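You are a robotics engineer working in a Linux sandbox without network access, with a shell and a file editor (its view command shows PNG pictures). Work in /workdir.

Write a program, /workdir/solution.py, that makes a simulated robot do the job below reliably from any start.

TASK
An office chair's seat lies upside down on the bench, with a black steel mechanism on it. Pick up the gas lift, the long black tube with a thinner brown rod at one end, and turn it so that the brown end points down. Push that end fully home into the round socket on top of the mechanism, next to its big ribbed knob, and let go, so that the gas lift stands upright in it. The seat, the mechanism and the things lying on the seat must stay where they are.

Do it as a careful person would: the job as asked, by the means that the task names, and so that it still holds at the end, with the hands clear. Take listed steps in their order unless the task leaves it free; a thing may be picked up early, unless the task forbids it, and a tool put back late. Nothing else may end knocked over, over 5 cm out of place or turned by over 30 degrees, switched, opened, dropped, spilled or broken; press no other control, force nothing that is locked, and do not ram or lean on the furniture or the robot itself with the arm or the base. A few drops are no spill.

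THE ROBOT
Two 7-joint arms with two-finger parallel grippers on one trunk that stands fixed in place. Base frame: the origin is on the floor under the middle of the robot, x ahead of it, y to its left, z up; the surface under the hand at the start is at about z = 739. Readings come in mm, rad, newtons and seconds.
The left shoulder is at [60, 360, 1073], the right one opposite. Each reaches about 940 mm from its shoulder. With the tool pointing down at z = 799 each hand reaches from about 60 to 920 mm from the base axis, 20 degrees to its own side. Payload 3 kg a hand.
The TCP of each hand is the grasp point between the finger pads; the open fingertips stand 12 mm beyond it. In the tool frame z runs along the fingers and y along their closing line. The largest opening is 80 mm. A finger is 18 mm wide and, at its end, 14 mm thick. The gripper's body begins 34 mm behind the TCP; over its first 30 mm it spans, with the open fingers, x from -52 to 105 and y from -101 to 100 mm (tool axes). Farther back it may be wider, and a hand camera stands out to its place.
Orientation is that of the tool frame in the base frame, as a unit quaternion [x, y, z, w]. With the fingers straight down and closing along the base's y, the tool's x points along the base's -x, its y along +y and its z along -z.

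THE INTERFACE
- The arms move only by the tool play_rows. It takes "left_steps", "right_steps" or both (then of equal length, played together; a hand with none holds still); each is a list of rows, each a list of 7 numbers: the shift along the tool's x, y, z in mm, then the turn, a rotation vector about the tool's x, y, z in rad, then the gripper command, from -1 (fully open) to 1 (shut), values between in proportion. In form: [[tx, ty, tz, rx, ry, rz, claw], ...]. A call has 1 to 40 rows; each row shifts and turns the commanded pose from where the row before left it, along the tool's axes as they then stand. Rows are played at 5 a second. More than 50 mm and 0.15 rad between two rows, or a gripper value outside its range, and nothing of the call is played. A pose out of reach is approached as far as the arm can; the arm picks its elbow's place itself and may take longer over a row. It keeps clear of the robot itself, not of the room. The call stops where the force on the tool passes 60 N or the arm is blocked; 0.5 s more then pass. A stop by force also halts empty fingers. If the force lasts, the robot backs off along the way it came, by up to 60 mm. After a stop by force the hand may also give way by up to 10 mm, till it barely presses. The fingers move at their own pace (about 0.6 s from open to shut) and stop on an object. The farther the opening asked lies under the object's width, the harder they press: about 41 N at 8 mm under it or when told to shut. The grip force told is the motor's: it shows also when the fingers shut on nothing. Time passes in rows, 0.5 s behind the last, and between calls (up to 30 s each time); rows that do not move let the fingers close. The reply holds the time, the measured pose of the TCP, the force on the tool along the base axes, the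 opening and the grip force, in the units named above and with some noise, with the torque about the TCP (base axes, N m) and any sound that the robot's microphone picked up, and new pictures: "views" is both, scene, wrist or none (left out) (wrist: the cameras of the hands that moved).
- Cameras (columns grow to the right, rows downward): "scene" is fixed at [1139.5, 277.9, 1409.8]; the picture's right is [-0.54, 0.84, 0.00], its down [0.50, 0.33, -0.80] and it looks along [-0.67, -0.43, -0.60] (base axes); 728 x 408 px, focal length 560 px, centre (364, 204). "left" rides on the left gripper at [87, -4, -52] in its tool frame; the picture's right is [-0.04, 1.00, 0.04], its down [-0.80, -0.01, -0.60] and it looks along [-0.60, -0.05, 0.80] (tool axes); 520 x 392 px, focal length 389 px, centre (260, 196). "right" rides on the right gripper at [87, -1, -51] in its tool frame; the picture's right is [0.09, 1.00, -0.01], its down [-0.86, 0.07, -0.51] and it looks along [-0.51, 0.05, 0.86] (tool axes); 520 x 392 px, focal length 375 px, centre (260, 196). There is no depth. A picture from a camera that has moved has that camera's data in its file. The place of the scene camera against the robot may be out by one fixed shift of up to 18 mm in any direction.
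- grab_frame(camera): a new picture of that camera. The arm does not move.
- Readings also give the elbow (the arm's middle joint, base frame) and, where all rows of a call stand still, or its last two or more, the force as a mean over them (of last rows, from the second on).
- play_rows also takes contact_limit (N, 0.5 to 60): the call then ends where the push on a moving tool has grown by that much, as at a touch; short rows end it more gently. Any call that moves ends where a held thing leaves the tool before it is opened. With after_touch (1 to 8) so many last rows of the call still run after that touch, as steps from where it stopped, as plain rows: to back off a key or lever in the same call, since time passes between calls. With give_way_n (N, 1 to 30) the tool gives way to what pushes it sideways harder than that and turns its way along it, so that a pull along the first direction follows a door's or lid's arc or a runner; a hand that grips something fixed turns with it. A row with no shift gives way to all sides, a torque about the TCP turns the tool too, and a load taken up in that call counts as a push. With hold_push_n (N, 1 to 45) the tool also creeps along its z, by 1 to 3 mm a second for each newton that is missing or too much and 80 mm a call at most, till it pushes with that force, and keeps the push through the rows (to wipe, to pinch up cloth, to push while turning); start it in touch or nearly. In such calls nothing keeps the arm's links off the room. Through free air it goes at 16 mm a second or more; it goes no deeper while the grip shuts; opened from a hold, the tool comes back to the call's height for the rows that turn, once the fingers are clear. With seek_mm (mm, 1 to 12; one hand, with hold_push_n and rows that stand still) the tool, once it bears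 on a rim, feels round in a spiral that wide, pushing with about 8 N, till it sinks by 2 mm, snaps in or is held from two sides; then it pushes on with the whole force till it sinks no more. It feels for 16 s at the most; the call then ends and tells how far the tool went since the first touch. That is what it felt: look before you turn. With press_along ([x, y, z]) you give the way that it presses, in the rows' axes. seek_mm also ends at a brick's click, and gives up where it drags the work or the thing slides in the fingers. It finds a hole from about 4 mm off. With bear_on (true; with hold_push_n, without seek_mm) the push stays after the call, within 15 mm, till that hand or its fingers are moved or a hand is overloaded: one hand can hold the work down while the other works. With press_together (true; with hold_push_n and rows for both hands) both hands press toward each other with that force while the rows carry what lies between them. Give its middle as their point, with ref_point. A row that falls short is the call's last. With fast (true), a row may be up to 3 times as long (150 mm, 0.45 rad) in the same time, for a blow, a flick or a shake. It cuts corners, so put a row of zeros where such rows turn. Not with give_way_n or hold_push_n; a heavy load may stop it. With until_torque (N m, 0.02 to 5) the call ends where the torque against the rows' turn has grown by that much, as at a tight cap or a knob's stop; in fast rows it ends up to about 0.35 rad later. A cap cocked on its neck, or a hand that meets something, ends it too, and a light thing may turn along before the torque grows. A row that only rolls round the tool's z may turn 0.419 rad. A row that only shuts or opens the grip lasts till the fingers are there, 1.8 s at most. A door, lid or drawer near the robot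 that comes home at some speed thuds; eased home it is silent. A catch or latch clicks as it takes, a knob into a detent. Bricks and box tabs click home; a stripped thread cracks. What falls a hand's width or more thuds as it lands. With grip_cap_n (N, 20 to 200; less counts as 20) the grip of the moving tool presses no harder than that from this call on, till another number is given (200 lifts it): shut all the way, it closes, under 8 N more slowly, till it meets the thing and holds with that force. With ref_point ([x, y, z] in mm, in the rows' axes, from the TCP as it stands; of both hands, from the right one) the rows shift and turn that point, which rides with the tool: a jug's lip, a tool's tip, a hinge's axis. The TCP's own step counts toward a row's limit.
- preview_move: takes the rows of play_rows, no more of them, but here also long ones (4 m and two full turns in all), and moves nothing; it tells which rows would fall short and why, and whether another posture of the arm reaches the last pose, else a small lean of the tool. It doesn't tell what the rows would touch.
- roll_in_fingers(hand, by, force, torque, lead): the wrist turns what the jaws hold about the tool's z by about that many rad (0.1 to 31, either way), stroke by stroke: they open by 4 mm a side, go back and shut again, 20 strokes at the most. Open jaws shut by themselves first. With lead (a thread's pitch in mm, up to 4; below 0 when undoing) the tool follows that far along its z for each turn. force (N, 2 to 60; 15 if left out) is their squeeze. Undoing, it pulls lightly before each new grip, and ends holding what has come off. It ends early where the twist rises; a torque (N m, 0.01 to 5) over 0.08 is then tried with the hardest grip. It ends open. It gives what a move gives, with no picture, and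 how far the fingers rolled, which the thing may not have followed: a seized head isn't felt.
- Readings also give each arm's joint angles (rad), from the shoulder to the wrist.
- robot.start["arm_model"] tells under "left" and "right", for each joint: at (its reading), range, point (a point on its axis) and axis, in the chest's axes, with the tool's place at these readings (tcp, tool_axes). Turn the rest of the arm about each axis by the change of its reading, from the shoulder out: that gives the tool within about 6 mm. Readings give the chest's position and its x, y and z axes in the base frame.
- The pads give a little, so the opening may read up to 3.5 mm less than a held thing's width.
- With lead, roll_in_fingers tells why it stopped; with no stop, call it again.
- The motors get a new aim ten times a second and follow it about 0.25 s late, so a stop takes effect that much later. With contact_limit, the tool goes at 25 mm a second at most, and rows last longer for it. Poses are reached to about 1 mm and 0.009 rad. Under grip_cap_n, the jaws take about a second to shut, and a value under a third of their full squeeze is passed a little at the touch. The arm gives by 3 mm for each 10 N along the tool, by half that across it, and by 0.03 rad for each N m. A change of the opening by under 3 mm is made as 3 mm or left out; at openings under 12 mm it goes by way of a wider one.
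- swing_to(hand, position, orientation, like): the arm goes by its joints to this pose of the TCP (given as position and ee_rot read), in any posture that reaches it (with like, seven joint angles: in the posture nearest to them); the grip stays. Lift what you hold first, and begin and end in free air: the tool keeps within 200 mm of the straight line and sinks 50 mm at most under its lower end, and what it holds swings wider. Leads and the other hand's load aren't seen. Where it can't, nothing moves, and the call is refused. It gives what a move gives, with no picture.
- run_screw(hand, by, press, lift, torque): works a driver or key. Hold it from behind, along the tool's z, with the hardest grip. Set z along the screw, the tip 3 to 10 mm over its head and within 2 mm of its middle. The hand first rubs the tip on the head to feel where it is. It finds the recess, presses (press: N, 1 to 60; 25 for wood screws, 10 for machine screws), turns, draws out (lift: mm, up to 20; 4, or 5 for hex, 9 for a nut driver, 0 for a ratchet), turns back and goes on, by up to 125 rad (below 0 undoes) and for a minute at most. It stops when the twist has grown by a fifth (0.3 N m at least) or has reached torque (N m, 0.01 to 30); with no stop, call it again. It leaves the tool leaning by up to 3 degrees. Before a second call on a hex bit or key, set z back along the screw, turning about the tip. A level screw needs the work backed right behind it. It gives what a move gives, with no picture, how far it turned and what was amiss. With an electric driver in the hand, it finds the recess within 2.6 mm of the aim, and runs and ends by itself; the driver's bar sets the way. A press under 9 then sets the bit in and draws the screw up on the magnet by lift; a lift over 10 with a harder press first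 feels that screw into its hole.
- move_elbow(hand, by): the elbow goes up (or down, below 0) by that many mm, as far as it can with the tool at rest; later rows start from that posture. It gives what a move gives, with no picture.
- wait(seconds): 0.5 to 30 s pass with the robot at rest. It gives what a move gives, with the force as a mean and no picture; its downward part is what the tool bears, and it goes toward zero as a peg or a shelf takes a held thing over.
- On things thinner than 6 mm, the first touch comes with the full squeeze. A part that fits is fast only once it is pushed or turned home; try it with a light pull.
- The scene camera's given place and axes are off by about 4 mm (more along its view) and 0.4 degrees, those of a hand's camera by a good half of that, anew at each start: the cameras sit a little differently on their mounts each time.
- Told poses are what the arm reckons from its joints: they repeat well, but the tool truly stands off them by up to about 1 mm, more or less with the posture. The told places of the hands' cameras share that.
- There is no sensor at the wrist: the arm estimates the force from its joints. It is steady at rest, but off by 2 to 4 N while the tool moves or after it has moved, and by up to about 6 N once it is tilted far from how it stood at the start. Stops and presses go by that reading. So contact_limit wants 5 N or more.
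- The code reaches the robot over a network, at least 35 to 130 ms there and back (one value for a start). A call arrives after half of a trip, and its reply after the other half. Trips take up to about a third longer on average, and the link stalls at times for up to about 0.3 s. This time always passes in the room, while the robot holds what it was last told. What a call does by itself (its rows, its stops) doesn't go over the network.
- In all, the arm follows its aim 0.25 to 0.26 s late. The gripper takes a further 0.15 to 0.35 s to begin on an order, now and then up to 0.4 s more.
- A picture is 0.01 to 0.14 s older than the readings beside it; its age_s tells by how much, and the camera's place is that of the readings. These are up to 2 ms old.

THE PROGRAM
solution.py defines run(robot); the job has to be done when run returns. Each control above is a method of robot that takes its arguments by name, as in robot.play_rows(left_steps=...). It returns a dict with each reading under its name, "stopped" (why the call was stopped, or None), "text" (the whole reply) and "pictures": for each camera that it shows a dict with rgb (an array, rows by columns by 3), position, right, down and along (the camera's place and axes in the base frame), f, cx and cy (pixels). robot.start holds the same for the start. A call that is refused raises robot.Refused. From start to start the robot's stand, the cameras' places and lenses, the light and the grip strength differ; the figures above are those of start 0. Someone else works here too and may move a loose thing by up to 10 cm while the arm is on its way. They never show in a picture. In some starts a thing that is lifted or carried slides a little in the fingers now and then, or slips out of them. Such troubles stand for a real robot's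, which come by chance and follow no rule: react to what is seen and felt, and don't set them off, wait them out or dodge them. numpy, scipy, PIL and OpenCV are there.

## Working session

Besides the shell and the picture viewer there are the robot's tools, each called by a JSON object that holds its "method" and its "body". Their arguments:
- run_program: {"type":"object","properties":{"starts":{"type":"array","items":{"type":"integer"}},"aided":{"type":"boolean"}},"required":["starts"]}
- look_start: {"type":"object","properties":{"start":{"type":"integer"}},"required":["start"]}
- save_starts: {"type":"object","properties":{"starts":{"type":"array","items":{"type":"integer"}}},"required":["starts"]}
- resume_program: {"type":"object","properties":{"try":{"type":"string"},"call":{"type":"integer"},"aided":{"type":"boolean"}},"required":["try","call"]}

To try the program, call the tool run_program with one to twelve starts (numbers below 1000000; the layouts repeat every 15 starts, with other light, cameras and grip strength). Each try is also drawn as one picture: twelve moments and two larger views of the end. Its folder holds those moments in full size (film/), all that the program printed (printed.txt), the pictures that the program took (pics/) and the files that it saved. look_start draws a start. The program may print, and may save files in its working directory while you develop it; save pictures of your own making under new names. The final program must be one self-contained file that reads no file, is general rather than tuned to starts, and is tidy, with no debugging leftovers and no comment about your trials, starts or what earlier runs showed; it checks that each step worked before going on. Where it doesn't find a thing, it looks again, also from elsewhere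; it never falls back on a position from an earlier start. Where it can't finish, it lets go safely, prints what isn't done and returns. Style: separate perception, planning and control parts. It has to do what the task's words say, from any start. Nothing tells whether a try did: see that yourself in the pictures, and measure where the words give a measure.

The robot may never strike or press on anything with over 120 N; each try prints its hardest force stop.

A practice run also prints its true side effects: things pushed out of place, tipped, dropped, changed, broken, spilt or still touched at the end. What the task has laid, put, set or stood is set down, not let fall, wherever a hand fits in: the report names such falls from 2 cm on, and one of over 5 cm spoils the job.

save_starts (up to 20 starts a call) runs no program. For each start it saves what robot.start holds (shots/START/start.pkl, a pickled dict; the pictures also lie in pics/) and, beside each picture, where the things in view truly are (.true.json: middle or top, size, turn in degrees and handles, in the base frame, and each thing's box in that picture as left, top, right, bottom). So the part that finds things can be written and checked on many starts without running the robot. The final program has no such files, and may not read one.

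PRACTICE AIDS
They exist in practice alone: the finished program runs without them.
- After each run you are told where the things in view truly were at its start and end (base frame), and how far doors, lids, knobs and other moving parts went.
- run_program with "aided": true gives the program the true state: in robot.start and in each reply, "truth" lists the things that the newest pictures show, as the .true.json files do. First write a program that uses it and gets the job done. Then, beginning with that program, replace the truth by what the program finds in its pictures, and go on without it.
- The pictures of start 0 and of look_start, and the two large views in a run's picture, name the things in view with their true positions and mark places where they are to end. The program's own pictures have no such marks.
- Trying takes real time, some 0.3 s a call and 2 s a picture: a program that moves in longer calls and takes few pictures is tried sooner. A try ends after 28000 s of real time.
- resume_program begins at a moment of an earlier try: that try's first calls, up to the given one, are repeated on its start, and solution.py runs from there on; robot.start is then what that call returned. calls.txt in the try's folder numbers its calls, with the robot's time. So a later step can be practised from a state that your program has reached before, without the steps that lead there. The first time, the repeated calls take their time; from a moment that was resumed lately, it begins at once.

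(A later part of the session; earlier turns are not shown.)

```bash
cd /workdir && cmp solution.py /tmp/solution_058.py && echo same && ls && ls -d */058_start300 2>/dev/null; find . -maxdepth 3 -name "058_start300" | head; wc -l src/*
```

```text
same
__pycache__
dev
mk.sh
pics
runs
shots
solution.py
src
start0
runs/058_start300
./runs/058_start300
  147 src/a_head.py
  484 src/b_perception.py
  228 src/c_planning.py
  165 src/d_control.py
  405 src/e_job.py
 1429 total
```

```bash
cd /workdir && cat src/e_job.py
```

```text
# ======================================================================================================
# The job
# ======================================================================================================

class Job:
    def __init__(self, robot):
        self.link = Link(robot)
        self.hands = [Hand(self.link, "right"), Hand(self.link, "left")]
        self.holder, self.watcher = self.hands
        self.socket, self.knob, self.bench_level = None, None, None
        self.held = None            # the gas lift in the frame of the holder's tool
        self.origin = None          # the hand that picked it up, its grip, and how it was found
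        self.passed_at = None       # how the holder and the other hand pointed when it was passed between them
        self.watch_arc = None       # the watcher stands at its first pose

    def held_lift(self):
        return self.held.placed(self.holder.pose)

    def held_station(self):
        return self.held.station(np.zeros(3))

    def snapped(self):
        return "snap" in self.link.sounds

    def rod_is_in(self):
        lift = self.held_lift()
        return self.snapped() or (self.socket.bears(lift) and self.socket.depth_of(lift) > 0.5)

    def step_back(self):
        """The hands may start close to a standing gas lift, so they first go straight towards the trunk."""
        for hand in self.hands:
            too_far = max(hand.pose.position[0] - hand.build.rest_pose().position[0], 0.0)
            hand.move(hand.pose.shifted([-too_far, 0.0, 0.0]))

    def survey(self):
        """Find the socket and the gas lift, looking elsewhere until both are seen."""
        self.step_back()
        views = []
        for target, least_support in zip(SURVEY_TARGETS, (0.7, 0.7, 0.57)):
            for hand in self.hands:
                views += hand.look_from(hand.build.lookouts(NEAR_EYES, hand.build.from_shoulder(target)))
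            lift = find_gas_lift(views, least_support)
            if lift and self.socket and self.socket.bears(lift):
                return lift
            socket = lift and find_socket(views, self.socket)
            if socket:
                self.socket, self.knob = socket, find_knob(socket, views)
                return lift
        raise Trouble("the gas lift and the socket were not both found")

    @staticmethod
    def reach_round(hand, lift, grip):
        """Bring open fingers round the gas lift, checking on the way in that it is still where it was seen."""
        hand.set_opening(grip.opening(lift))
        for distance in grip.stand_offs:
            if not hand.ease_to(grip.pose(lift).backed(distance)):
                hand.move(hand.pose.backed(60.0))
                raise Trouble("something is in the hand's way to the gas lift")
            lift = follow_gas_lift(lift, grip.station, hand.look())
            if lift is None:
                hand.move(hand.pose.backed(grip.stand_offs[0] - distance))
                raise Trouble("the gas lift is no longer where it was seen")
        hand.grip_opening = grip.opening(lift)
        hand.feel_to(grip.pose(lift))
        if norm(hand.pose.position - grip.pose(lift).position) > 7.0:
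            raise NoRoom("the fingers met something on their way round the tube")
        return lift

    def grasp(self, hand, lift):
        hand.shut()
        self.held = between_pads(lift, hand.pose, hand.reading("grip_width"))

    def grasp_low(self, lift):
        """Go down a standing tube and take it there. Should it slide later, it lands before it leaves the fingers."""
        self.holder.feel_to(self.holder.pose.at_height(lift.point(LOW_STATION)[2]))
        self.grasp(self.holder, lift)

    def lift_off(self):
        """Raise the gas lift a little. If its weight stays on the bench, let go of it there."""
        hand, unloaded = self.holder, self.holder.load
        hand.move(hand.pose.shifted(LIFT_OFF * UP), pace=Hand.SLOW)
        if hand.load - unloaded < LEAST_WEIGHT:
            hand.withdraw(230.0)
            raise Trouble("the gas lift did not come up with the fingers")

    def straighten(self):
        self.holder.move(straightened(self.held, self.holder.pose.shifted(5.0 * UP)), pace=Hand.SLOW)

    def needs_new_grip(self):
        """Any slide is made good while the bench is at hand; elsewhere only one that has left little to hold."""
        near_bench = self.held_lift().tip[2] < self.bench_level + 2.0 * LIFT_OFF
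        return self.held_station() > (LOW_STATION + 20.0 if near_bench else TAPER)

    def renew_grip(self):
        """Stand the gas lift on what is under it, and take it again lower down."""
        hand = self.holder
        self.straighten()
        tip = self.held_lift().tip
        from_seat = upright_pose(self.held, tip, hand.build.level_yaw(tip, -PICKING_SLANTS[0]))
        if hand.slants_outward() and hand.reaches(from_seat):
            hand.move(from_seat, pace=Hand.SLOW)
        if not hand.feel_to(hand.pose.shifted(-2.0 * SEAT_DEPTH * UP)):
            raise Trouble("the gas lift found nothing to stand on")
        lift = self.held_lift()
        hand.set_opening(2.0 * lift.radius(LOW_STATION) + 8.0)
        self.grasp_low(lift if self.socket.seat_is_under(lift) else lift.standing_at(self.bench_level))
        self.lift_off()

    def draw_nearer(self, lift, grip):
        """Pull a lying gas lift some way along by one end."""
        hand = self.holder
        lift = self.reach_round(hand, lift, grip)
        hand.set_opening(0.0)
        with suppress(Trouble):
            hand.move(hand.pose.shifted(6.0 * UP), pace=Hand.SLOW)
            hand.feel_to(hand.pose.shifted(drawing_shift(lift, grip.station, self.socket)))
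            hand.move(hand.pose.shifted(-6.0 * UP), pace=Hand.SLOW)
        hand.withdraw(230.0)

    def roll_clear(self, lift):
        """Roll a lying gas lift away from the seat. The higher the fingers were stopped, the more room is needed."""
        hand = self.holder
        stopped_at = hand.pose.position[2] - lift.point(BALANCE_STATION)[2]
        tops, shift = rolling_strokes(lift, self.socket, max(round(stopped_at / 20.0), 1))
        hand.withdraw(80.0)
        hand.set_opening(0.0)
        for on_top in tops:
            hand.move(on_top.backed(60.0))
            found = hand.feel_to(on_top.backed(-25.0)) and hand.pose.position[2] < on_top.position[2] + 15.0
            if found:
                hand.drag(shift)
            hand.move(hand.pose.backed(60.0))
            if not found:
                break
        hand.move(hand.pose.backed(140.0))
        hand.set_opening(FULL_OPENING)

    def choose_grip(self, lift):
        """Make the nearest hand that reaches the gas lift the holder, changing its arm's posture if need be."""
        pairs = sorted(permutations(self.hands), key=lambda pair: norm(pair[0].build.shoulder - lift.point(BAND)))
        for self.holder, self.watcher in pairs:
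            self.watcher.rest()
            for turn_first, grip in product((False, True), grips_for(self.holder.build, lift, self.socket)):
                if turn_first:
                    with suppress(Trouble):
                        self.holder.swing(Pose(self.holder.build.rest_pose().position, grip.pose(lift).axes))
                if self.holder.reaches(grip.entry(lift), grip.pose(lift)):
                    return grip
        raise Trouble("no hand reaches the gas lift")

    def pick(self, lift):
        grip = self.choose_grip(lift)
        self.holder.move(grip.entry(lift))
        if grip.station in END_STATIONS:
            self.draw_nearer(lift, grip)
            raise Trouble("the gas lift lay too far away and had to be drawn nearer")
        if lift.tilt() < STANDING_TILT:
            self.grasp_low(self.reach_round(self.holder, lift, grip))
        else:
            try:
                self.grasp(self.holder, self.reach_round(self.holder, lift, grip))
            except NoRoom:
                self.roll_clear(lift)
                raise
        self.origin = self.holder, grip, self.held_lift()
        self.bench_level = self.held_lift().bottom()
        self.lift_off()

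    def check_hold(self):
        """Let the free hand see, past the holder's wrist, how the gas lift sits in the fingers now.

        A rod that is hidden behind the seat has slid down to the bench."""
        eyes = FAR_EYES if self.holder.slants_outward() else NEAR_EYES
        views = self.watcher.look_from(self.watcher.build.lookouts(eyes, self.held_lift().tip))
        self.watcher.rest()
        if not self.holder.holds_tube():
            raise Trouble("the gas lift slipped out of the fingers")
        try:
            lift = locate_held(self.held, self.holder.pose, views)
        except Trouble:
            if self.socket.seat_is_under(self.held_lift()):
                raise
            lift = self.held_lift().standing_at(self.bench_level)
        self.held = lift.placed(self.holder.pose.inverse())

    def turn_upright(self):
        """Turn the gas lift brown end down: close over the bench if the arm can do that, else in free air."""
        hand = self.holder
        yaws = righting_yaws(hand.build, self.held_lift())
        for pull, yaw in product(PULLS, yaws):
            path = righting_path(self.held, hand.pose, self.socket, yaw, pull)
            if hand.reaches(*path, raised(self.held, path[-1], self.socket)):
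                hand.move(*path)
                return
        hand.move(*hoisting_path(self.held, hand.pose, self.socket))
        hand.travel(upright_pose(self.held, hand.pose.at_height(self.socket.mouth[2] + KNOB_HEIGHT).position, yaws[0]))

    def raise_upright(self):
        """Hold the gas lift firmly, brown end down, its tip higher than the lever. It may slide at each stage."""
        hand = self.holder
        for _ in range(10):
            lift = self.held_lift()
            if lift.tilt() > STANDING_TILT:
                self.turn_upright()
            elif lift.tilt() > HANGING_TILT:
                self.straighten()
            elif self.needs_new_grip():
                self.renew_grip()
                continue
            elif lift.tip[2] < self.socket.mouth[2] + CARRY_HEIGHT - 10.0:
                self.straighten()
                hand.ease_to(raised(self.held, hand.pose, self.socket))
            else:
                return
            self.check_hold()
        raise Trouble("the gas lift keeps sliding down in the fingers")

    def carry(self, plan):
        """Carry the gas lift upright along one of the paths that plan gives.

        If the load changes, look: either it has slid down, or it has met something and must go higher."""
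        hand = self.holder
        for _ in range(5):
            *preferred, plain = ([straightened(self.held, hand.pose)] + path for path in plan())
            if hand.ease_to(*next((path for path in preferred if hand.reaches(*path)), plain)):
                return
            station = self.held_station()
            self.check_hold()
            if self.held_station() < station + 15.0:
                hand.move(hand.pose.shifted(25.0 * UP), pace=Hand.SLOW)
            self.raise_upright()
        raise Trouble("the gas lift keeps touching something on its way")

    def pass_over(self, giving_yaw, taking_yaw):
        """Hand the upright gas lift to the other hand, which looks at it from two sides and then takes it."""
        giver, taker = self.holder, self.watcher
        self.carry(lambda: [[upright_pose(self.held, meeting_place(self.socket), giving_yaw)]])
        if not giver.reaches(giver.pose.backed(120.0)):
            raise Trouble("the giving hand would not get clear of the gas lift")
        lift = self.held_lift()
        aslant, facing = (side_grip(LOW_STATION + HAND_SPACING, taking_yaw - taker.build.inward * turn).pose(lift)
                          for turn in (0.47, 0.0))
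        lookouts = [aslant.backed(240.0), facing.backed(240.0)]
        taker.travel(*lookouts, facing.backed(120.0))
        lift = locate_held(self.held, giver.pose, taker.look_from(lookouts))
        grip = side_grip(free_station(lift.station(giver.pose.position)), taking_yaw)
        self.grasp(taker, self.reach_round(taker, lift, grip))
        self.holder, self.watcher = taker, giver
        self.passed_at = taking_yaw, giving_yaw
        giver.withdraw(230.0)
        giver.rest()

    def insertion_slant(self):
        hand = self.holder
        return next((slant for slant in (OUTWARD_SLANTS if hand.slants_outward() else INWARD_SLANTS)
                     if hand.reaches(*insertion_path(hand.build, self.held, self.socket, slant))), None)

    def bring_to_socket(self):
        slant = self.insertion_slant()
        if slant is None and self.holder is self.origin[0]:
            self.pass_over(*meeting_yaws(self.holder.build, self.socket, self.holder.slants_outward()))
            slant = self.insertion_slant()
        if slant is None:
            raise Trouble("no hand reaches the socket")
        build = self.holder.build
        self.carry(lambda: carrying_paths(build, self.held, self.held_lift().tip, self.socket, self.knob, slant))

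    def watch(self):
        """Views of the socket from both ends of the watcher's arc."""
        if self.watch_arc is None:
            build = self.watcher.build
            arcs = build.watch_arcs(self.socket, self.holder.yaw)
            self.watch_arc = next((arc for arc in arcs if self.watcher.reaches(*arc, build.beyond(arc[-1]))), None)
            if self.watch_arc is None:
                raise Trouble("the free hand can't get a view of the socket")
            self.watcher.move(self.watch_arc[0])
        first = self.watcher.look()
        self.watcher.move(*self.watch_arc[1:])
        self.watch_arc.reverse()
        return [first, self.watcher.look()]

    def line_up(self, offset):
        """Hold the rod upright just over the socket's mouth."""
        for _ in range(8):
            self.socket, lift = locate_together(self.socket, self.held, self.holder.pose, self.watch())
            self.held = lift.placed(self.holder.pose.inverse())
            hover = self.socket.mouth + np.r_[offset, HOVER_HEIGHT]
            if lift.tilt() > 0.015 or norm(hover - lift.tip) > 15.0:
                risen, *onward = hovering_path(self.held, self.holder.pose, hover)
                self.holder.move(risen, pace=Hand.SLOW)
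                self.holder.ease_to(*onward)
                continue
            self.holder.shift(hover - lift.tip)
            if norm(across(hover - lift.tip)) < 3.0:
                return
        raise Trouble("the rod could not be lined up with the socket")

    def lower_into_socket(self):
        """Lower the rod by feel. If it lands on the rim, lift it, look again and aim a little differently."""
        for offset in AIM_OFFSETS:
            self.line_up(offset)
            hover = self.holder.pose
            self.holder.feel_to(hover.shifted(-(HOVER_HEIGHT + SOCKET_DEPTH * self.held.scale + 4.0) * UP))
            if self.rod_is_in():
                return
            self.holder.move(self.holder.pose.at_height(hover.position[2]), pace=Hand.SLOW)
        raise Trouble("the rod keeps landing on the socket's rim")

    def settle(self, sway):
        """Held stiffly the rod catches just short of the bottom. Free to lean, it finds the middle and sinks.

        The tube is taken again low down, where the pushing hand has less leverage on the mechanism."""
        hand, lift = self.holder, self.held_lift()
        hand.set_opening(FULL_OPENING)
        pose = hand.pose.at_height(lift.point(LOW_STATION)[2])
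        hand.move(*(pose.shifted(by * pose.axes[:, 1]) for by in (0.0, sway, -sway, 0.0)), pace=Hand.CREEP)
        self.link.call("wait", seconds=0.5)
        self.grasp(hand, lift)

    def push_home(self):
        for sway in (0.0, 12.0, 20.0):
            if not self.snapped():
                self.settle(sway)
            for force in PUSH_FORCES:
                self.holder.push_down(force)
                if self.snapped():
                    break
            self.holder.push_down(TOUCH_FORCE)
            if self.snapped():
                return
        raise Trouble("the rod is in the socket but has not snapped home")

    def let_go(self):
        """Release the gas lift and see that it stands in the socket by itself."""
        lift = self.held_lift()
        self.holder.grip_opening = FULL_OPENING
        self.holder.withdraw(150.0)
        lift = check_gas_lift(lift, self.watch())
        if lift is None or not self.socket.bears(lift):
            raise Trouble("the gas lift is not seen standing in the socket")

    def carry_on(self):
        """Do what is left of the job."""
        if not self.holder.holds_tube():
            lift = self.survey()
            if self.snapped() and self.socket.bears(lift):
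                return
            self.pick(lift)
        if not self.rod_is_in():
            self.raise_upright()
            self.bring_to_socket()
            self.lower_into_socket()
        self.push_home()
        self.let_go()

    def clear_empty_hands(self):
        """Let things come to rest, and take each hand that holds nothing away from the work."""
        self.link.call("wait", seconds=1.0)
        self.watch_arc = None
        for hand in (self.watcher, self.holder):
            if hand is self.watcher or not hand.holds_tube():
                hand.withdraw(230.0)
                hand.rest()

    def put_back(self):
        """Set the gas lift down as it was found, with the hand that took it from there."""
        picker, grip, lift = self.origin
        self.raise_upright()
        if self.holder is not picker:
            self.pass_over(*self.passed_at)
        pose = holding_pose(self.held, lift.tip, lift.axis, grip.way)
        picker.move(*returning_path(self.held, pose, self.socket, righting_yaws(picker.build, lift)[0]))
        picker.feel_to(pose.shifted(-10.0 * UP))
        picker.grip_opening = grip.opening(lift)

    def give_up(self):
        """Let go safely: in the socket if the rod is in it, else where the gas lift came from."""
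        self.clear_empty_hands()
        if self.holder.holds_tube():
            if not self.rod_is_in():
                self.put_back()
            self.holder.withdraw(230.0)


def run(robot):
    job, setbacks = Job(robot), []
    for _ in range(MOST_SETBACKS):
        try:
            if setbacks:
                job.clear_empty_hands()
            job.carry_on()
            print("Done: the gas lift stands in the socket, pushed home.")
            return
        except Trouble as trouble:
            print(f"Setback: {trouble}.")
            setbacks.append(str(trouble))
        if setbacks[-MOST_REPEATS:] == setbacks[-1:] * MOST_REPEATS:
            break
    try:
        job.give_up()
    except Trouble as trouble:
        print(f"The gas lift could not be put back: {trouble}.")
    print("Not done: the gas lift is not home in the socket.")
```

```bash
cd /workdir && cat src/d_control.py; ls runs/058_start300; cut -c1-200 runs/058_start300/calls.txt | tail -32
```

```text
# ======================================================================================================
# Control
# ======================================================================================================

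class Link:
    """The robot, with its newest readings and all the sounds heard so far."""

    def __init__(self, robot):
        self.robot = robot
        self.readings = dict(robot.start)
        self.sounds = ""

    def call(self, control, **arguments):
        try:
            reply = getattr(self.robot, control)(**arguments)
        except self.robot.Refused as refusal:
            raise Trouble(f"the robot refused {control}: {refusal}") from refusal
        self.readings.update(reply)
        self.sounds += str(reply.get("heard") or "")
        return reply


class Hand:
    FAST, CARRY, SLOW, CREEP = (45.0, 0.14), (28.0, 0.1), (10.0, 0.04), (5.0, 0.03)    # mm and rad a row

    def __init__(self, link, side):
        self.link, self.side = link, side
        self.claw = -1.0
        self.grip_opening = None    # the opening that frees the tube, while the fingers are at or around it
        start = link.readings
        shoulder = start["chest position"] + np.array(start["arm_model"][side]["point"][0]) @ start["chest axes"]
        self.build = Build(shoulder, -np.sign(shoulder[1]), self.pose.inverse() @ View(start["pictures"][side]).pose)
        self.easy_posture = self.reading("joint angles")

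    def reading(self, name):
        return np.array(self.link.readings[f"{self.side}_{name}"], float)

    @property
    def pose(self):
        return Pose(self.reading("position"), Rotation.from_quat(self.reading("ee_rot")).as_matrix())

    @property
    def yaw(self):
        return azimuth(self.pose.axes[:, 2])

    @property
    def load(self):
        return -self.reading("ft_force")[2]

    def slants_outward(self):
        return self.build.slants_outward(self.pose)

    def holds_tube(self):
        return self.claw > 0.0 and 1.6 * TUBE_RADIUS < self.reading("grip_width") < 2.4 * TUBE_RADIUS

    def look(self):
        return View(self.link.call("grab_frame", camera=self.side)["pictures"][self.side])

    def look_from(self, poses):
        views = []
        for pose in poses:
            self.travel(pose)
            views.append(self.look())
        return views

    def still_rows(self, count):
        return [[0.0] * 6 + [self.claw]] * count

    def rows_through(self, path, pace):
        rows, start = [], self.pose
        for goal in path:
            shift, turn = goal.position - start.position, rotation_vector(start.axes.T @ goal.axes)
            count = int(max(norm(shift) / pace[0], norm(turn) / pace[1])) + 1
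            rows += [np.r_[shift @ start.axes @ rotation(turn * i / count) / count, turn / count, self.claw].tolist()
                     for i in range(count)]
            start = goal
        return rows

    def send(self, control, rows, **options):
        return self.link.call(control, **{f"{self.side}_steps": rows}, **options)

    def reaches(self, *path):
        return "fall short" not in self.send("preview_move", self.rows_through(path, (120.0, 0.35)))["text"]

    def play(self, rows, **options):
        """Play rows and tell why they were stopped, or None."""
        held, stopped = self.holds_tube(), None
        for first in range(0, len(rows), 40):
            stopped = self.send("play_rows", rows[first:first + 40], **options)["stopped"]
            if held and not self.holds_tube():
                raise Trouble("the gas lift slipped out of the fingers")
            if stopped:
                break
        return stopped

    def move(self, *path, pace=None):
        pace = pace or (self.CARRY if self.holds_tube() else self.FAST)
        stopped = self.play(self.rows_through(path, pace) + self.still_rows(1))
        if stopped:
            raise Trouble(f"a free move was {stopped}")
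        if norm(self.pose.position - path[-1].position) > 15.0:
            raise Trouble("the arm fell short of its goal")

    def shift(self, by):
        """Shift precisely. The tool is not turned, since its orientation is read too coarsely for a long load."""
        goal = self.pose.position + by
        for _ in range(3):
            self.move(self.pose.shifted(goal - self.pose.position), pace=self.SLOW)
            if norm(across(goal - self.pose.position)) < 0.3:
                break

    def swing(self, pose):
        self.link.call("swing_to", hand=self.side, position=pose.position.tolist(),
                       orientation=Rotation.from_matrix(pose.axes).as_quat().tolist(), like=self.easy_posture.tolist())

    def travel(self, pose, *onward):
        """Go to a pose in free air: straight if the joints allow that and the onward path, else by another posture."""
        if self.reaches(pose, *onward):
            self.move(pose)
        else:
            self.swing(pose)

    def feel_to(self, *path, pace=CREEP):
        """Move slowly along a path, stopping at a touch. Tells whether there was one."""
        return bool(self.play(self.rows_through(path, pace), contact_limit=TOUCH_FORCE))

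    def ease_to(self, *path):
        """Go by feel, stopping if anything is touched or the load comes down. Tells whether the hand arrived."""
        return not self.feel_to(*path, pace=self.SLOW)

    def drag(self, by):
        """Shift while the fingertips bear lightly on what they touch."""
        self.play(self.still_rows(3) + self.rows_through([self.pose.shifted(by)], self.CREEP), hold_push_n=TOUCH_FORCE)

    def push_down(self, force):
        self.play(self.still_rows(10), hold_push_n=force, press_along=(-UP @ self.pose.axes).tolist())

    def set_opening(self, opening):
        self.claw = float(1.0 - 2.0 * opening / FULL_OPENING)
        self.send("play_rows", self.still_rows(3))

    def shut(self):
        self.set_opening(0.0)
        if not self.holds_tube():
            raise Trouble("the fingers did not get hold of the tube")

    def withdraw(self, distance):
        """If the fingers are at the tube, open them, draw them straight off it, then back and up as far as they can."""
        if self.grip_opening is not None:
            self.set_opening(self.grip_opening)
            self.grip_opening = None
            self.move(self.pose.backed(60.0), pace=self.SLOW)
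            onward = -(distance - 60.0) * self.pose.axes[:, 2]
            with suppress(Trouble):
                self.move(self.pose.shifted(onward + 0.5 * norm(across(onward)) * UP))

    def rest(self):
        goal, halfway = self.build.rest_pose(), self.build.halfway_home(self.pose)
        path = next((path for path in ([goal], [halfway, goal]) if self.reaches(*path)), None)
        if path:
            self.move(*path)
        if not path or np.abs(self.reading("joint angles") - self.easy_posture).max() > 1.5:
            self.swing(goal)
calls.txt
film
film.png
pics
printed.txt
solution.py
54 88.0 s preview_move
55 88.1 s preview_move
56 88.2 s preview_move
57 88.3 s preview_move
58 88.4 s preview_move
59 88.5 s preview_move
60 91.1 s play_rows
61 91.2 s grab_frame
62 93.3 s play_rows
63 93.4 s grab_frame
64 94.8 s play_rows
65 96.2 s play_rows
66 96.2 s grab_frame
67 98.4 s play_rows
68 98.5 s grab_frame
69 100.0 s play_rows
70 101.0 s play_rows
71 102.0 s play_rows
72 105.8 s play_rows
73 107.4 s play_rows
74 109.0 s play_rows
75 110.1 s wait
76 111.9 s play_rows
77 114.5 s play_rows
78 117.1 s play_rows
79 119.7 s play_rows
80 121.7 s play_rows
81 123.7 s play_rows
82 125.1 s play_rows
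83 125.2 s grab_frame
84 127.2 s play_rows
85 127.3 s grab_frame
```

```bash
cd /workdir && cat src/a_head.py; cat mk.sh; cat dev/wrap.py
```

```text
"""Stand an office chair's gas lift, brown end down, in the socket of the seat mechanism.

Both hand cameras survey the bench. One hand grips the black tube, turns it upright and, if the socket is
beyond its reach, passes it to the other. The free hand watches rod and socket from two sides to line them
up. The rod is lowered by feel, pushed home, checked and released.

Parts: geometry, perception, planning, control, the job. Units: mm, rad, N; base frame unless noted.
"""
from contextlib import suppress
from copy import copy
from dataclasses import dataclass
from itertools import combinations, permutations, product

import cv2
import numpy as np
from scipy.spatial.transform import Rotation

# Shape of the gas lift at scale 1, as stations along its axis from the tip of the brown rod.
ROD_END, BAND, TAPER, LENGTH = 162.0, 170.0, 330.0, 380.0
ROD_RADIUS, TUBE_RADIUS = 14.0, 25.0
PROFILE = ((0.0, 40.0, ROD_END, ROD_END + 0.1, TAPER, LENGTH),
           (12.1, ROD_RADIUS, ROD_RADIUS, TUBE_RADIUS, TUBE_RADIUS, 22.5))

# Shape of the mechanism at scale 1, measured from the middle of the socket's mouth.
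SOCKET_RADIUS, SOCKET_DEPTH = 14.2, 30.0
KNOB_DISTANCE, KNOB_RADIUS, KNOB_RIM, KNOB_HEIGHT = 86.0, 26.0, 26.0, 40.0
LEVER_REACH, SEAT_DEPTH = 290.0, 85.0

# Where the fingers go round the gas lift, and how far apart two hands must be on it.
BALANCE_STATION, LOW_STATION, HIGH_STATION, END_STATIONS = 198.0, 210.0, 316.0, (30.0, 335.0)
HAND_SPACING = 62.0

# The tilts up to which the gas lift counts as standing, as hanging straight in the fingers, and as upright.
STANDING_TILT, HANGING_TILT, UPRIGHT_TILT = 0.5, 0.14, 0.08

# Level fingers that point straight out from the shoulder lock the wrist, so they slant towards the other arm or away.
INWARD_SLANTS, OUTWARD_SLANTS = np.radians([48.0, 39.0, 30.0]), np.radians([-24.0, -30.0])
PICKING_SLANTS = np.radians([58.0, 48.0, 39.0, 30.0])

# Heights of the rod's tip over the socket's mouth, and where it is aimed, try by try.
CARRY_HEIGHT, ARRIVAL_HEIGHT, HOVER_HEIGHT = -4.0, 38.0, 28.0
AIM_OFFSETS = ((0.0, 0.0), (0.0, 0.0), (1.5, 0.0), (-1.5, 0.0), (0.0, 1.5), (0.0, -1.5))

# How far the gas lift is raised before it is turned, and drawn along its axis meanwhile if the arm's reach asks for it.
LIFT_OFF, PULLS = 15.0, (0.0, 50.0, 100.0, 170.0)

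# How far from the socket the tip turns on its way round the knob, and on its way round the lever's end.
KNOB_DETOUR, LEVER_DETOUR = 140.0, 145.0

# Camera places and aims, from a shoulder: ahead, towards the other arm, up.
NEAR_EYES = ((280.0, 220.0, 210.0), (350.0, 90.0, 300.0), (280.0, -40.0, 210.0))
FAR_EYES = ((620.0, -80.0, 190.0), (710.0, -80.0, 110.0), (620.0, -80.0, 70.0))
SURVEY_TARGETS = ((640.0, 260.0, -280.0), (450.0, 260.0, -330.0), (700.0, -50.0, -280.0))
WATCH_RANGE, WATCH_DIP = 380.0, 0.72

FULL_OPENING, FINGERTIP, PAD_GIVE = 80.0, 12.0, 1.0
LEAST_WEIGHT, TOUCH_FORCE, PUSH_FORCES = 4.0, 8.0, (25.0, 35.0, 45.0)

# The job is given up after so many setbacks in all, or so many like ones in a row.
MOST_SETBACKS, MOST_REPEATS = 20, 6


class Trouble(Exception):
    """A step did not work; the message tells which."""


class NoRoom(Trouble):
    """Something next to the tube keeps the fingers from going round it."""


# ======================================================================================================
# Geometry
# ======================================================================================================

UP = np.array([0.0, 0.0, 1.0])


def norm(v):
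    return np.linalg.norm(v, axis=-1)


def unit(v):
    v = np.asarray(v, float)
    return v / np.maximum(norm(v), 1e-9)[..., None]


def across(v, axis=UP):
    """The part of v that is square to a unit axis."""
    return v - axis * (v @ axis)


def angle_between(a, b):
    return float(np.arccos(np.clip(unit(a) @ unit(b), -1.0, 1.0)))


def azimuth(v):
    return float(np.arctan2(v[1], v[0]))


def heading(yaw, dip=0.0):
    """Unit vector with the given azimuth that points below the level by dip."""
    return np.array([np.cos(yaw) * np.cos(dip), np.sin(yaw) * np.cos(dip), -np.sin(dip)])


def rotation(vector):
    return Rotation.from_rotvec(vector).as_matrix()


def rotation_vector(matrix):
    return Rotation.from_matrix(matrix).as_rotvec()


def rotation_onto(a, b):
    """The shortest rotation that takes direction a to direction b."""
    return rotation(unit(np.cross(a, b)) * angle_between(a, b))


def axes_from(z, x):
    """Rotation matrix with the given z axis and its x axis as near to x as can be."""
    z = unit(z)
    x = unit(across(np.asarray(x, float), z))
    return np.column_stack([x, np.cross(z, x), z])


@dataclass(frozen=True)
class Pose:
    position: np.ndarray
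    axes: np.ndarray

    def __matmul__(self, other):
        return Pose(self.place(other.position), self.axes @ other.axes)

    def inverse(self):
        return Pose(-self.position @ self.axes, self.axes.T)

    def place(self, points):
        return self.position + np.asarray(points, float) @ self.axes.T

    def shifted(self, by):
        return Pose(self.position + by, self.axes)

    def backed(self, by):
        """This tool pose, drawn back along the fingers."""
        return self.shifted(-by * self.axes[:, 2])

    def at_height(self, z):
        return self.shifted(UP * (z - self.position[2]))
#!/bin/sh
cd /workdir; cat src/*.py "$@" > solution.py; python -m py_compile solution.py && wc -l solution.py


# ---- dev logging ----
import pickle as _pk, sys as _sys, traceback as _tb
np.set_printoptions(precision=2,suppress=True,linewidth=250)
_LOG=open('log.txt','w'); _REC=[]; _T={}; _PICS=[]
def _log(*a): print(*a,file=_LOG); _LOG.flush()
def _tl():
    g=np.array(_T['gas lift']['centre']); o=np.array(_T['gas lift outer tube']['centre']); k=_T['gas lift']['size'][2]/180
    a=unit(o-g); return GasLift(g-a*90*k,a,k)
def _ts():
    k=_T['gas lift']['size'][2]/180; return Socket(np.array(_T['tilt housing']['pivot'])+UP*48.8*k,k)
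def _who(n=2):
    f=_sys._getframe(n); o=[]
    while f:
        if f.f_code.co_name in dir(Job) and f.f_code.co_name!='carry_on': o.append(f.f_code.co_name)
        f=f.f_back
    return '<'.join(o[:2])
_call=Link.call; _N=[0]
def _c(self,control,**a):
    r=_call(self,control,**a); _N[0]+=1
    for t in r.get('truth') or []: _T[t['name']]=t
    side='left' if 'left_steps' in a or a.get('hand')=='left' or a.get('camera')=='left' else 'right'
    g=lambda k:np.array(self.readings[side+'_'+k])
    if control=='preview_move':
        if 'every row' not in r['text']: _log(_N[0],'  preview',_who(),r['text'][:230])
    elif control=='grab_frame': _log(_N[0],'  look',side,'#%d'%len(_PICS))
    else: _log(_N[0],'t',r.get('t'),_who(),control[:5],side[0],{k:v for k,v in a.items() if k in('hold_push_n','contact_limit')} or '',g('position'),'F',g('ft_force'),'w',g('grip_width'),'q',g('joint angles'),r.get('heard') or '',r['stopped'] or '', 'SHORT' if 'short' in r['text'] else '')
    return r
Link.call=_c
_vi=View.__init__
def _v(self,p):
    _vi(self,p); self.n=len(_PICS); _PICS.append((dict(p),dict(_T)))
View.__init__=_v
def _err(s):
    try:
        if isinstance(s,tuple): return ' | '.join(map(_err,s))
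        if isinstance(s,GasLift):
            o=f'lift {s.tip} ax {s.axis*57.3} k {s.scale:.3f}'
            if _T: L=_tl(); o+=f' err tip {s.tip-L.tip} s260 {s.point(260)-L.point(260)} k {s.scale/L.scale:.3f}'
            return o
        if isinstance(s,Socket):
            o=f'sock {s.mouth} k {s.scale:.3f}'
            if _T: S=_ts(); o+=f' err {s.mouth-S.mouth} k {s.scale/S.scale:.3f}'
            return o
    except KeyError: pass
    return str(s)
def _plain(x):
    if isinstance(x,View): return ('view',x.n)
    if isinstance(x,(list,tuple)): return [_plain(y) for y in x]
    if isinstance(x,GasLift): return ('lift',x.tip,x.axis,x.scale)
    if isinstance(x,Socket): return ('socket',x.mouth,x.scale)
    if isinstance(x,Pose): return ('pose',x.position,x.axes)
    return x
def _spy(name):
    f=globals()[name]
    def g(*a,**k):
        _REC.append([name,_plain(a),None]); r=f(*a,**k); _REC[-1][2]=_plain(r); _log('    >>',name,_err(r)); return r
    globals()[name]=g
for _n in('find_gas_lift','find_socket','follow_gas_lift','locate_together','locate_held','check_gas_lift'): _spy(_n)
_ti=Trouble.__init__
def _t(self,*a): _ti(self,*a); _log('!! TROUBLE',*a)
Trouble.__init__=_t
_run=run
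def run(robot):
    if len(robot.start['pictures'])<3:
        robot.start['pictures']={s:robot.grab_frame(camera=s)['pictures'][s] for s in('left','right')}
    for t in robot.start.get('truth') or []: _T[t['name']]=t
    try: _run(robot)
    except Trouble: pass
    except Exception: print(_tb.format_exc()[-700:])
    finally: _pk.dump((_PICS,_REC),open('rec.pkl','wb'))
```

```bash
cd /workdir && cat > solution.py <<'E'
def run(robot):
    s = robot.start
    for side in ("left", "right"):
        print(side, s[side + "_position"], s[side + "_ft_force"], s[side + "_wrist_torque"], s[side + "_grip_width"])
    print(s.get("heard"), s.get("stopped"))
E
```

```text
(no output)
```

{"method": "resume_program", "body": {"try": "058_start300", "call": 76}}

```text
start 300: the program ran to its end; ended at 112 s after 0 calls; force stops 0; side effects: gas tube is still touched; picture: runs/059_start300/film.png
truly, at the start (base frame, mm): tilt housing middle [739.0, 71.0, 852.0], turned to -0.0 degrees (shut 0.0, open 10.0); tilt tension knob middle [693.0, 76.0, 908.0], turned to 0.0 degrees (shut 0.0, open 720.0); machine screw middle [634.0, 29.0, 830.0], turned -97.0 degrees; machine screw middle [744.0, 160.0, 824.0], turned 73.0 degrees; chair tilt mechanism middle [760.0, 68.0, 840.0], turned -97.0 degrees; gas lift outer tube middle [777.0, -291.0, 1028.0], slid to -0.0 (shut 0.0, open 106.0); long cross-head screwdriver middle [616.0, -30.0, 832.0], turned -21.0 degrees; chair seat middle [754.0, 68.0, 785.0], turned -97.0 degrees; seat height lever middle [755.0, -154.0, 867.0], turned to -0.0 degrees (shut 0.0, open 9.0); gas lift middle [777.0, -291.0, 835.0], turned -98.0 degrees
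truly, at the end (base frame, mm): tilt housing middle [739.0, 71.0, 852.0], turned to -0.0 degrees (shut 0.0, open 10.0); gas lift outer tube middle [794.0, 66.0, 1153.0], slid to -0.0 (shut 0.0, open 106.0); gas lift middle [788.0, 65.0, 960.0], turned -40.0 degrees; tilt tension knob middle [693.0, 76.0, 908.0], turned to 0.0 degrees (shut 0.0, open 720.0); chair tilt mechanism middle [760.0, 68.0, 840.0], turned -97.0 degrees; machine screw middle [744.0, 160.0, 824.0], turned 73.0 degrees; machine screw middle [634.0, 29.0, 830.0], turned -97.0 degrees; long cross-head screwdriver middle [616.0, -30.0, 832.0], turned -21.0 degrees; chair seat middle [754.0, 68.0, 785.0], turned -97.0 degrees; seat height lever middle [755.0, -154.0, 867.0], turned to -0.0 degrees (shut 0.0, open 9.0)
truly, parts that move: tilt housing turns from 0 (shut) to 10 (open) degrees: -0 at the start, -0 to -0 on the way, -0 at the end; tilt tension knob turns from 0 (shut) to 720 (open) degrees: 0 at the start, 0 to 0 on the way, 0 at the end; gas lift outer tube slides from 0 (shut) to 106 (open) mm: -0 at the start, -0 to -0 on the way, -0 at the end; seat height lever turns from 0 (shut) to 9 (open) degrees: -0 at the start, -0 to -0 on the way, -0 at the end; castor wheel turns from 0 (shut) to 360 (open) degrees: 0 at the start, 0 to 0 on the way, 0 at the end
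left [659.5, 204.9, 1132.9] [-0.8, -0.3, 0.9] [0.01, -0.08, 0.25] 80.1
right [784.8, 64.4, 1094.3] [-2.0, -0.9, 5.3] [0.12, -0.2, -0.07] 52.7
None None
```

{"method": "resume_program", "body": {"try": "058_start300", "call": 78}}

```text
start 300: the program ran to its end; ended at 117 s after 0 calls; force stops 0; side effects: gas tube is still touched; picture: runs/060_start300/film.png
truly, at the start (base frame, mm): tilt housing middle [739.0, 71.0, 852.0], turned to -0.0 degrees (shut 0.0, open 10.0); tilt tension knob middle [693.0, 76.0, 908.0], turned to 0.0 degrees (shut 0.0, open 720.0); machine screw middle [634.0, 29.0, 830.0], turned -97.0 degrees; machine screw middle [744.0, 160.0, 824.0], turned 73.0 degrees; chair tilt mechanism middle [760.0, 68.0, 840.0], turned -97.0 degrees; gas lift outer tube middle [777.0, -291.0, 1028.0], slid to -0.0 (shut 0.0, open 106.0); long cross-head screwdriver middle [616.0, -30.0, 832.0], turned -21.0 degrees; chair seat middle [754.0, 68.0, 785.0], turned -97.0 degrees; seat height lever middle [755.0, -154.0, 867.0], turned to -0.0 degrees (shut 0.0, open 9.0); gas lift middle [777.0, -291.0, 835.0], turned -98.0 degrees
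truly, at the end (base frame, mm): tilt housing middle [744.0, 72.0, 852.0], turned to -0.0 degrees (shut 0.0, open 10.0); gas lift outer tube middle [790.0, 66.0, 1154.0], slid to -0.0 (shut 0.0, open 106.0); gas lift middle [790.0, 66.0, 962.0], turned -41.0 degrees; tilt tension knob middle [698.0, 77.0, 908.0], turned to 0.0 degrees (shut 0.0, open 720.0); chair tilt mechanism middle [765.0, 69.0, 840.0], turned -97.0 degrees; machine screw middle [745.0, 160.0, 824.0], turned 73.0 degrees; machine screw middle [635.0, 29.0, 830.0], turned -98.0 degrees; long cross-head screwdriver middle [616.0, -30.0, 832.0], turned -11.0 degrees; chair seat middle [756.0, 68.0, 785.0], turned -97.0 degrees; seat height lever middle [759.0, -153.0, 867.0], turned to -0.0 degrees (shut 0.0, open 9.0)
truly, parts that move: tilt housing turns from 0 (shut) to 10 (open) degrees: -0 at the start, -0 to -0 on the way, -0 at the end; tilt tension knob turns from 0 (shut) to 720 (open) degrees: 0 at the start, 0 to 0 on the way, 0 at the end; gas lift outer tube slides from 0 (shut) to 106 (open) mm: -0 at the start, -0 to -0 on the way, -0 at the end; seat height lever turns from 0 (shut) to 9 (open) degrees: -0 at the start, -0 to -0 on the way, -0 at the end
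left [658.6, 204.7, 1133.6] [-1.5, -0.1, 1.1] [-0.03, -0.15, 0.26] 80.1
right [784.2, 65.1, 1094.4] [-8.7, -3.2, 35.1] [-0.08, -0.26, -0.04] 52.9
snap None
```

{"method": "resume_program", "body": {"try": "058_start300", "call": 79}}

```text
start 300: the program ran to its end; ended at 120 s after 0 calls; force stops 0; side effects: gas tube is still touched; picture: runs/061_start300/film.png
truly, at the start (base frame, mm): tilt housing middle [739.0, 71.0, 852.0], turned to -0.0 degrees (shut 0.0, open 10.0); tilt tension knob middle [693.0, 76.0, 908.0], turned to 0.0 degrees (shut 0.0, open 720.0); machine screw middle [634.0, 29.0, 830.0], turned -97.0 degrees; machine screw middle [744.0, 160.0, 824.0], turned 73.0 degrees; chair tilt mechanism middle [760.0, 68.0, 840.0], turned -97.0 degrees; gas lift outer tube middle [777.0, -291.0, 1028.0], slid to -0.0 (shut 0.0, open 106.0); long cross-head screwdriver middle [616.0, -30.0, 832.0], turned -21.0 degrees; chair seat middle [754.0, 68.0, 785.0], turned -97.0 degrees; seat height lever middle [755.0, -154.0, 867.0], turned to -0.0 degrees (shut 0.0, open 9.0); gas lift middle [777.0, -291.0, 835.0], turned -98.0 degrees
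truly, at the end (base frame, mm): tilt housing middle [744.0, 72.0, 852.0], turned to -0.0 degrees (shut 0.0, open 10.0); gas lift outer tube middle [790.0, 66.0, 1154.0], slid to -0.0 (shut 0.0, open 106.0); gas lift middle [790.0, 66.0, 962.0], turned -41.0 degrees; tilt tension knob middle [698.0, 77.0, 908.0], turned to 0.0 degrees (shut 0.0, open 720.0); chair tilt mechanism middle [765.0, 69.0, 840.0], turned -97.0 degrees; machine screw middle [745.0, 160.0, 824.0], turned 73.0 degrees; machine screw middle [635.0, 29.0, 830.0], turned -98.0 degrees; long cross-head screwdriver middle [616.0, -30.0, 832.0], turned -11.0 degrees; chair seat middle [756.0, 68.0, 785.0], turned -97.0 degrees; seat height lever middle [759.0, -153.0, 867.0], turned to -0.0 degrees (shut 0.0, open 9.0)
truly, parts that move: tilt housing turns from 0 (shut) to 10 (open) degrees: -0 at the start, -0 to -0 on the way, -0 at the end; tilt tension knob turns from 0 (shut) to 720 (open) degrees: 0 at the start, 0 to 0 on the way, 0 at the end; gas lift outer tube slides from 0 (shut) to 106 (open) mm: -0 at the start, -0 to -0 on the way, -0 at the end; seat height lever turns from 0 (shut) to 9 (open) degrees: -0 at the start, -0 to -0 on the way, -0 at the end
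left [659.4, 204.8, 1133.1] [-1.6, 0.0, 1.2] [-0.04, -0.15, 0.27] 80.1
right [784.3, 65.1, 1094.5] [-6.6, -2.4, 7.5] [0.11, -0.43, -0.04] 52.9
None None
```

{"method": "resume_program", "body": {"try": "058_start300", "call": 80}}

```text
start 300: the program ran to its end; ended at 122 s after 0 calls; force stops 0; side effects: none; picture: runs/062_start300/film.png
truly, at the start (base frame, mm): tilt housing middle [739.0, 71.0, 852.0], turned to -0.0 degrees (shut 0.0, open 10.0); tilt tension knob middle [693.0, 76.0, 908.0], turned to 0.0 degrees (shut 0.0, open 720.0); machine screw middle [634.0, 29.0, 830.0], turned -97.0 degrees; machine screw middle [744.0, 160.0, 824.0], turned 73.0 degrees; chair tilt mechanism middle [760.0, 68.0, 840.0], turned -97.0 degrees; gas lift outer tube middle [777.0, -291.0, 1028.0], slid to -0.0 (shut 0.0, open 106.0); long cross-head screwdriver middle [616.0, -30.0, 832.0], turned -21.0 degrees; chair seat middle [754.0, 68.0, 785.0], turned -97.0 degrees; seat height lever middle [755.0, -154.0, 867.0], turned to -0.0 degrees (shut 0.0, open 9.0); gas lift middle [777.0, -291.0, 835.0], turned -98.0 degrees
truly, at the end (base frame, mm): tilt housing middle [744.0, 72.0, 852.0], turned to -0.0 degrees (shut 0.0, open 10.0); gas lift outer tube middle [790.0, 66.0, 1154.0], slid to -0.0 (shut 0.0, open 106.0); gas lift middle [790.0, 66.0, 962.0], turned -41.0 degrees; tilt tension knob middle [698.0, 77.0, 908.0], turned to 0.0 degrees (shut 0.0, open 720.0); chair tilt mechanism middle [765.0, 69.0, 840.0], turned -97.0 degrees; machine screw middle [745.0, 160.0, 824.0], turned 73.0 degrees; machine screw middle [635.0, 29.0, 830.0], turned -98.0 degrees; long cross-head screwdriver middle [616.0, -30.0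, 832.0], turned -11.0 degrees; chair seat middle [756.0, 68.0, 785.0], turned -97.0 degrees; seat height lever middle [759.0, -153.0, 867.0], turned to -0.0 degrees (shut 0.0, open 9.0)
truly, parts that move: tilt housing turns from 0 (shut) to 10 (open) degrees: -0 at the start, -0 to -0 on the way, -0 at the end; tilt tension knob turns from 0 (shut) to 720 (open) degrees: 0 at the start, 0 to 0 on the way, 0 at the end; gas lift outer tube slides from 0 (shut) to 106 (open) mm: -0 at the start, -0 to -0 on the way, -0 at the end; seat height lever turns from 0 (shut) to 9 (open) degrees: -0 at the start, -0 to -0 on the way, -0 at the end
left [659.6, 204.9, 1132.9] [-1.9, -0.2, 1.0] [-0.06, -0.17, 0.29] 80.1
right [784.2, 65.1, 1094.5] [-3.0, -1.0, 5.1] [0.12, -0.15, -0.03] 79.9
None None
```

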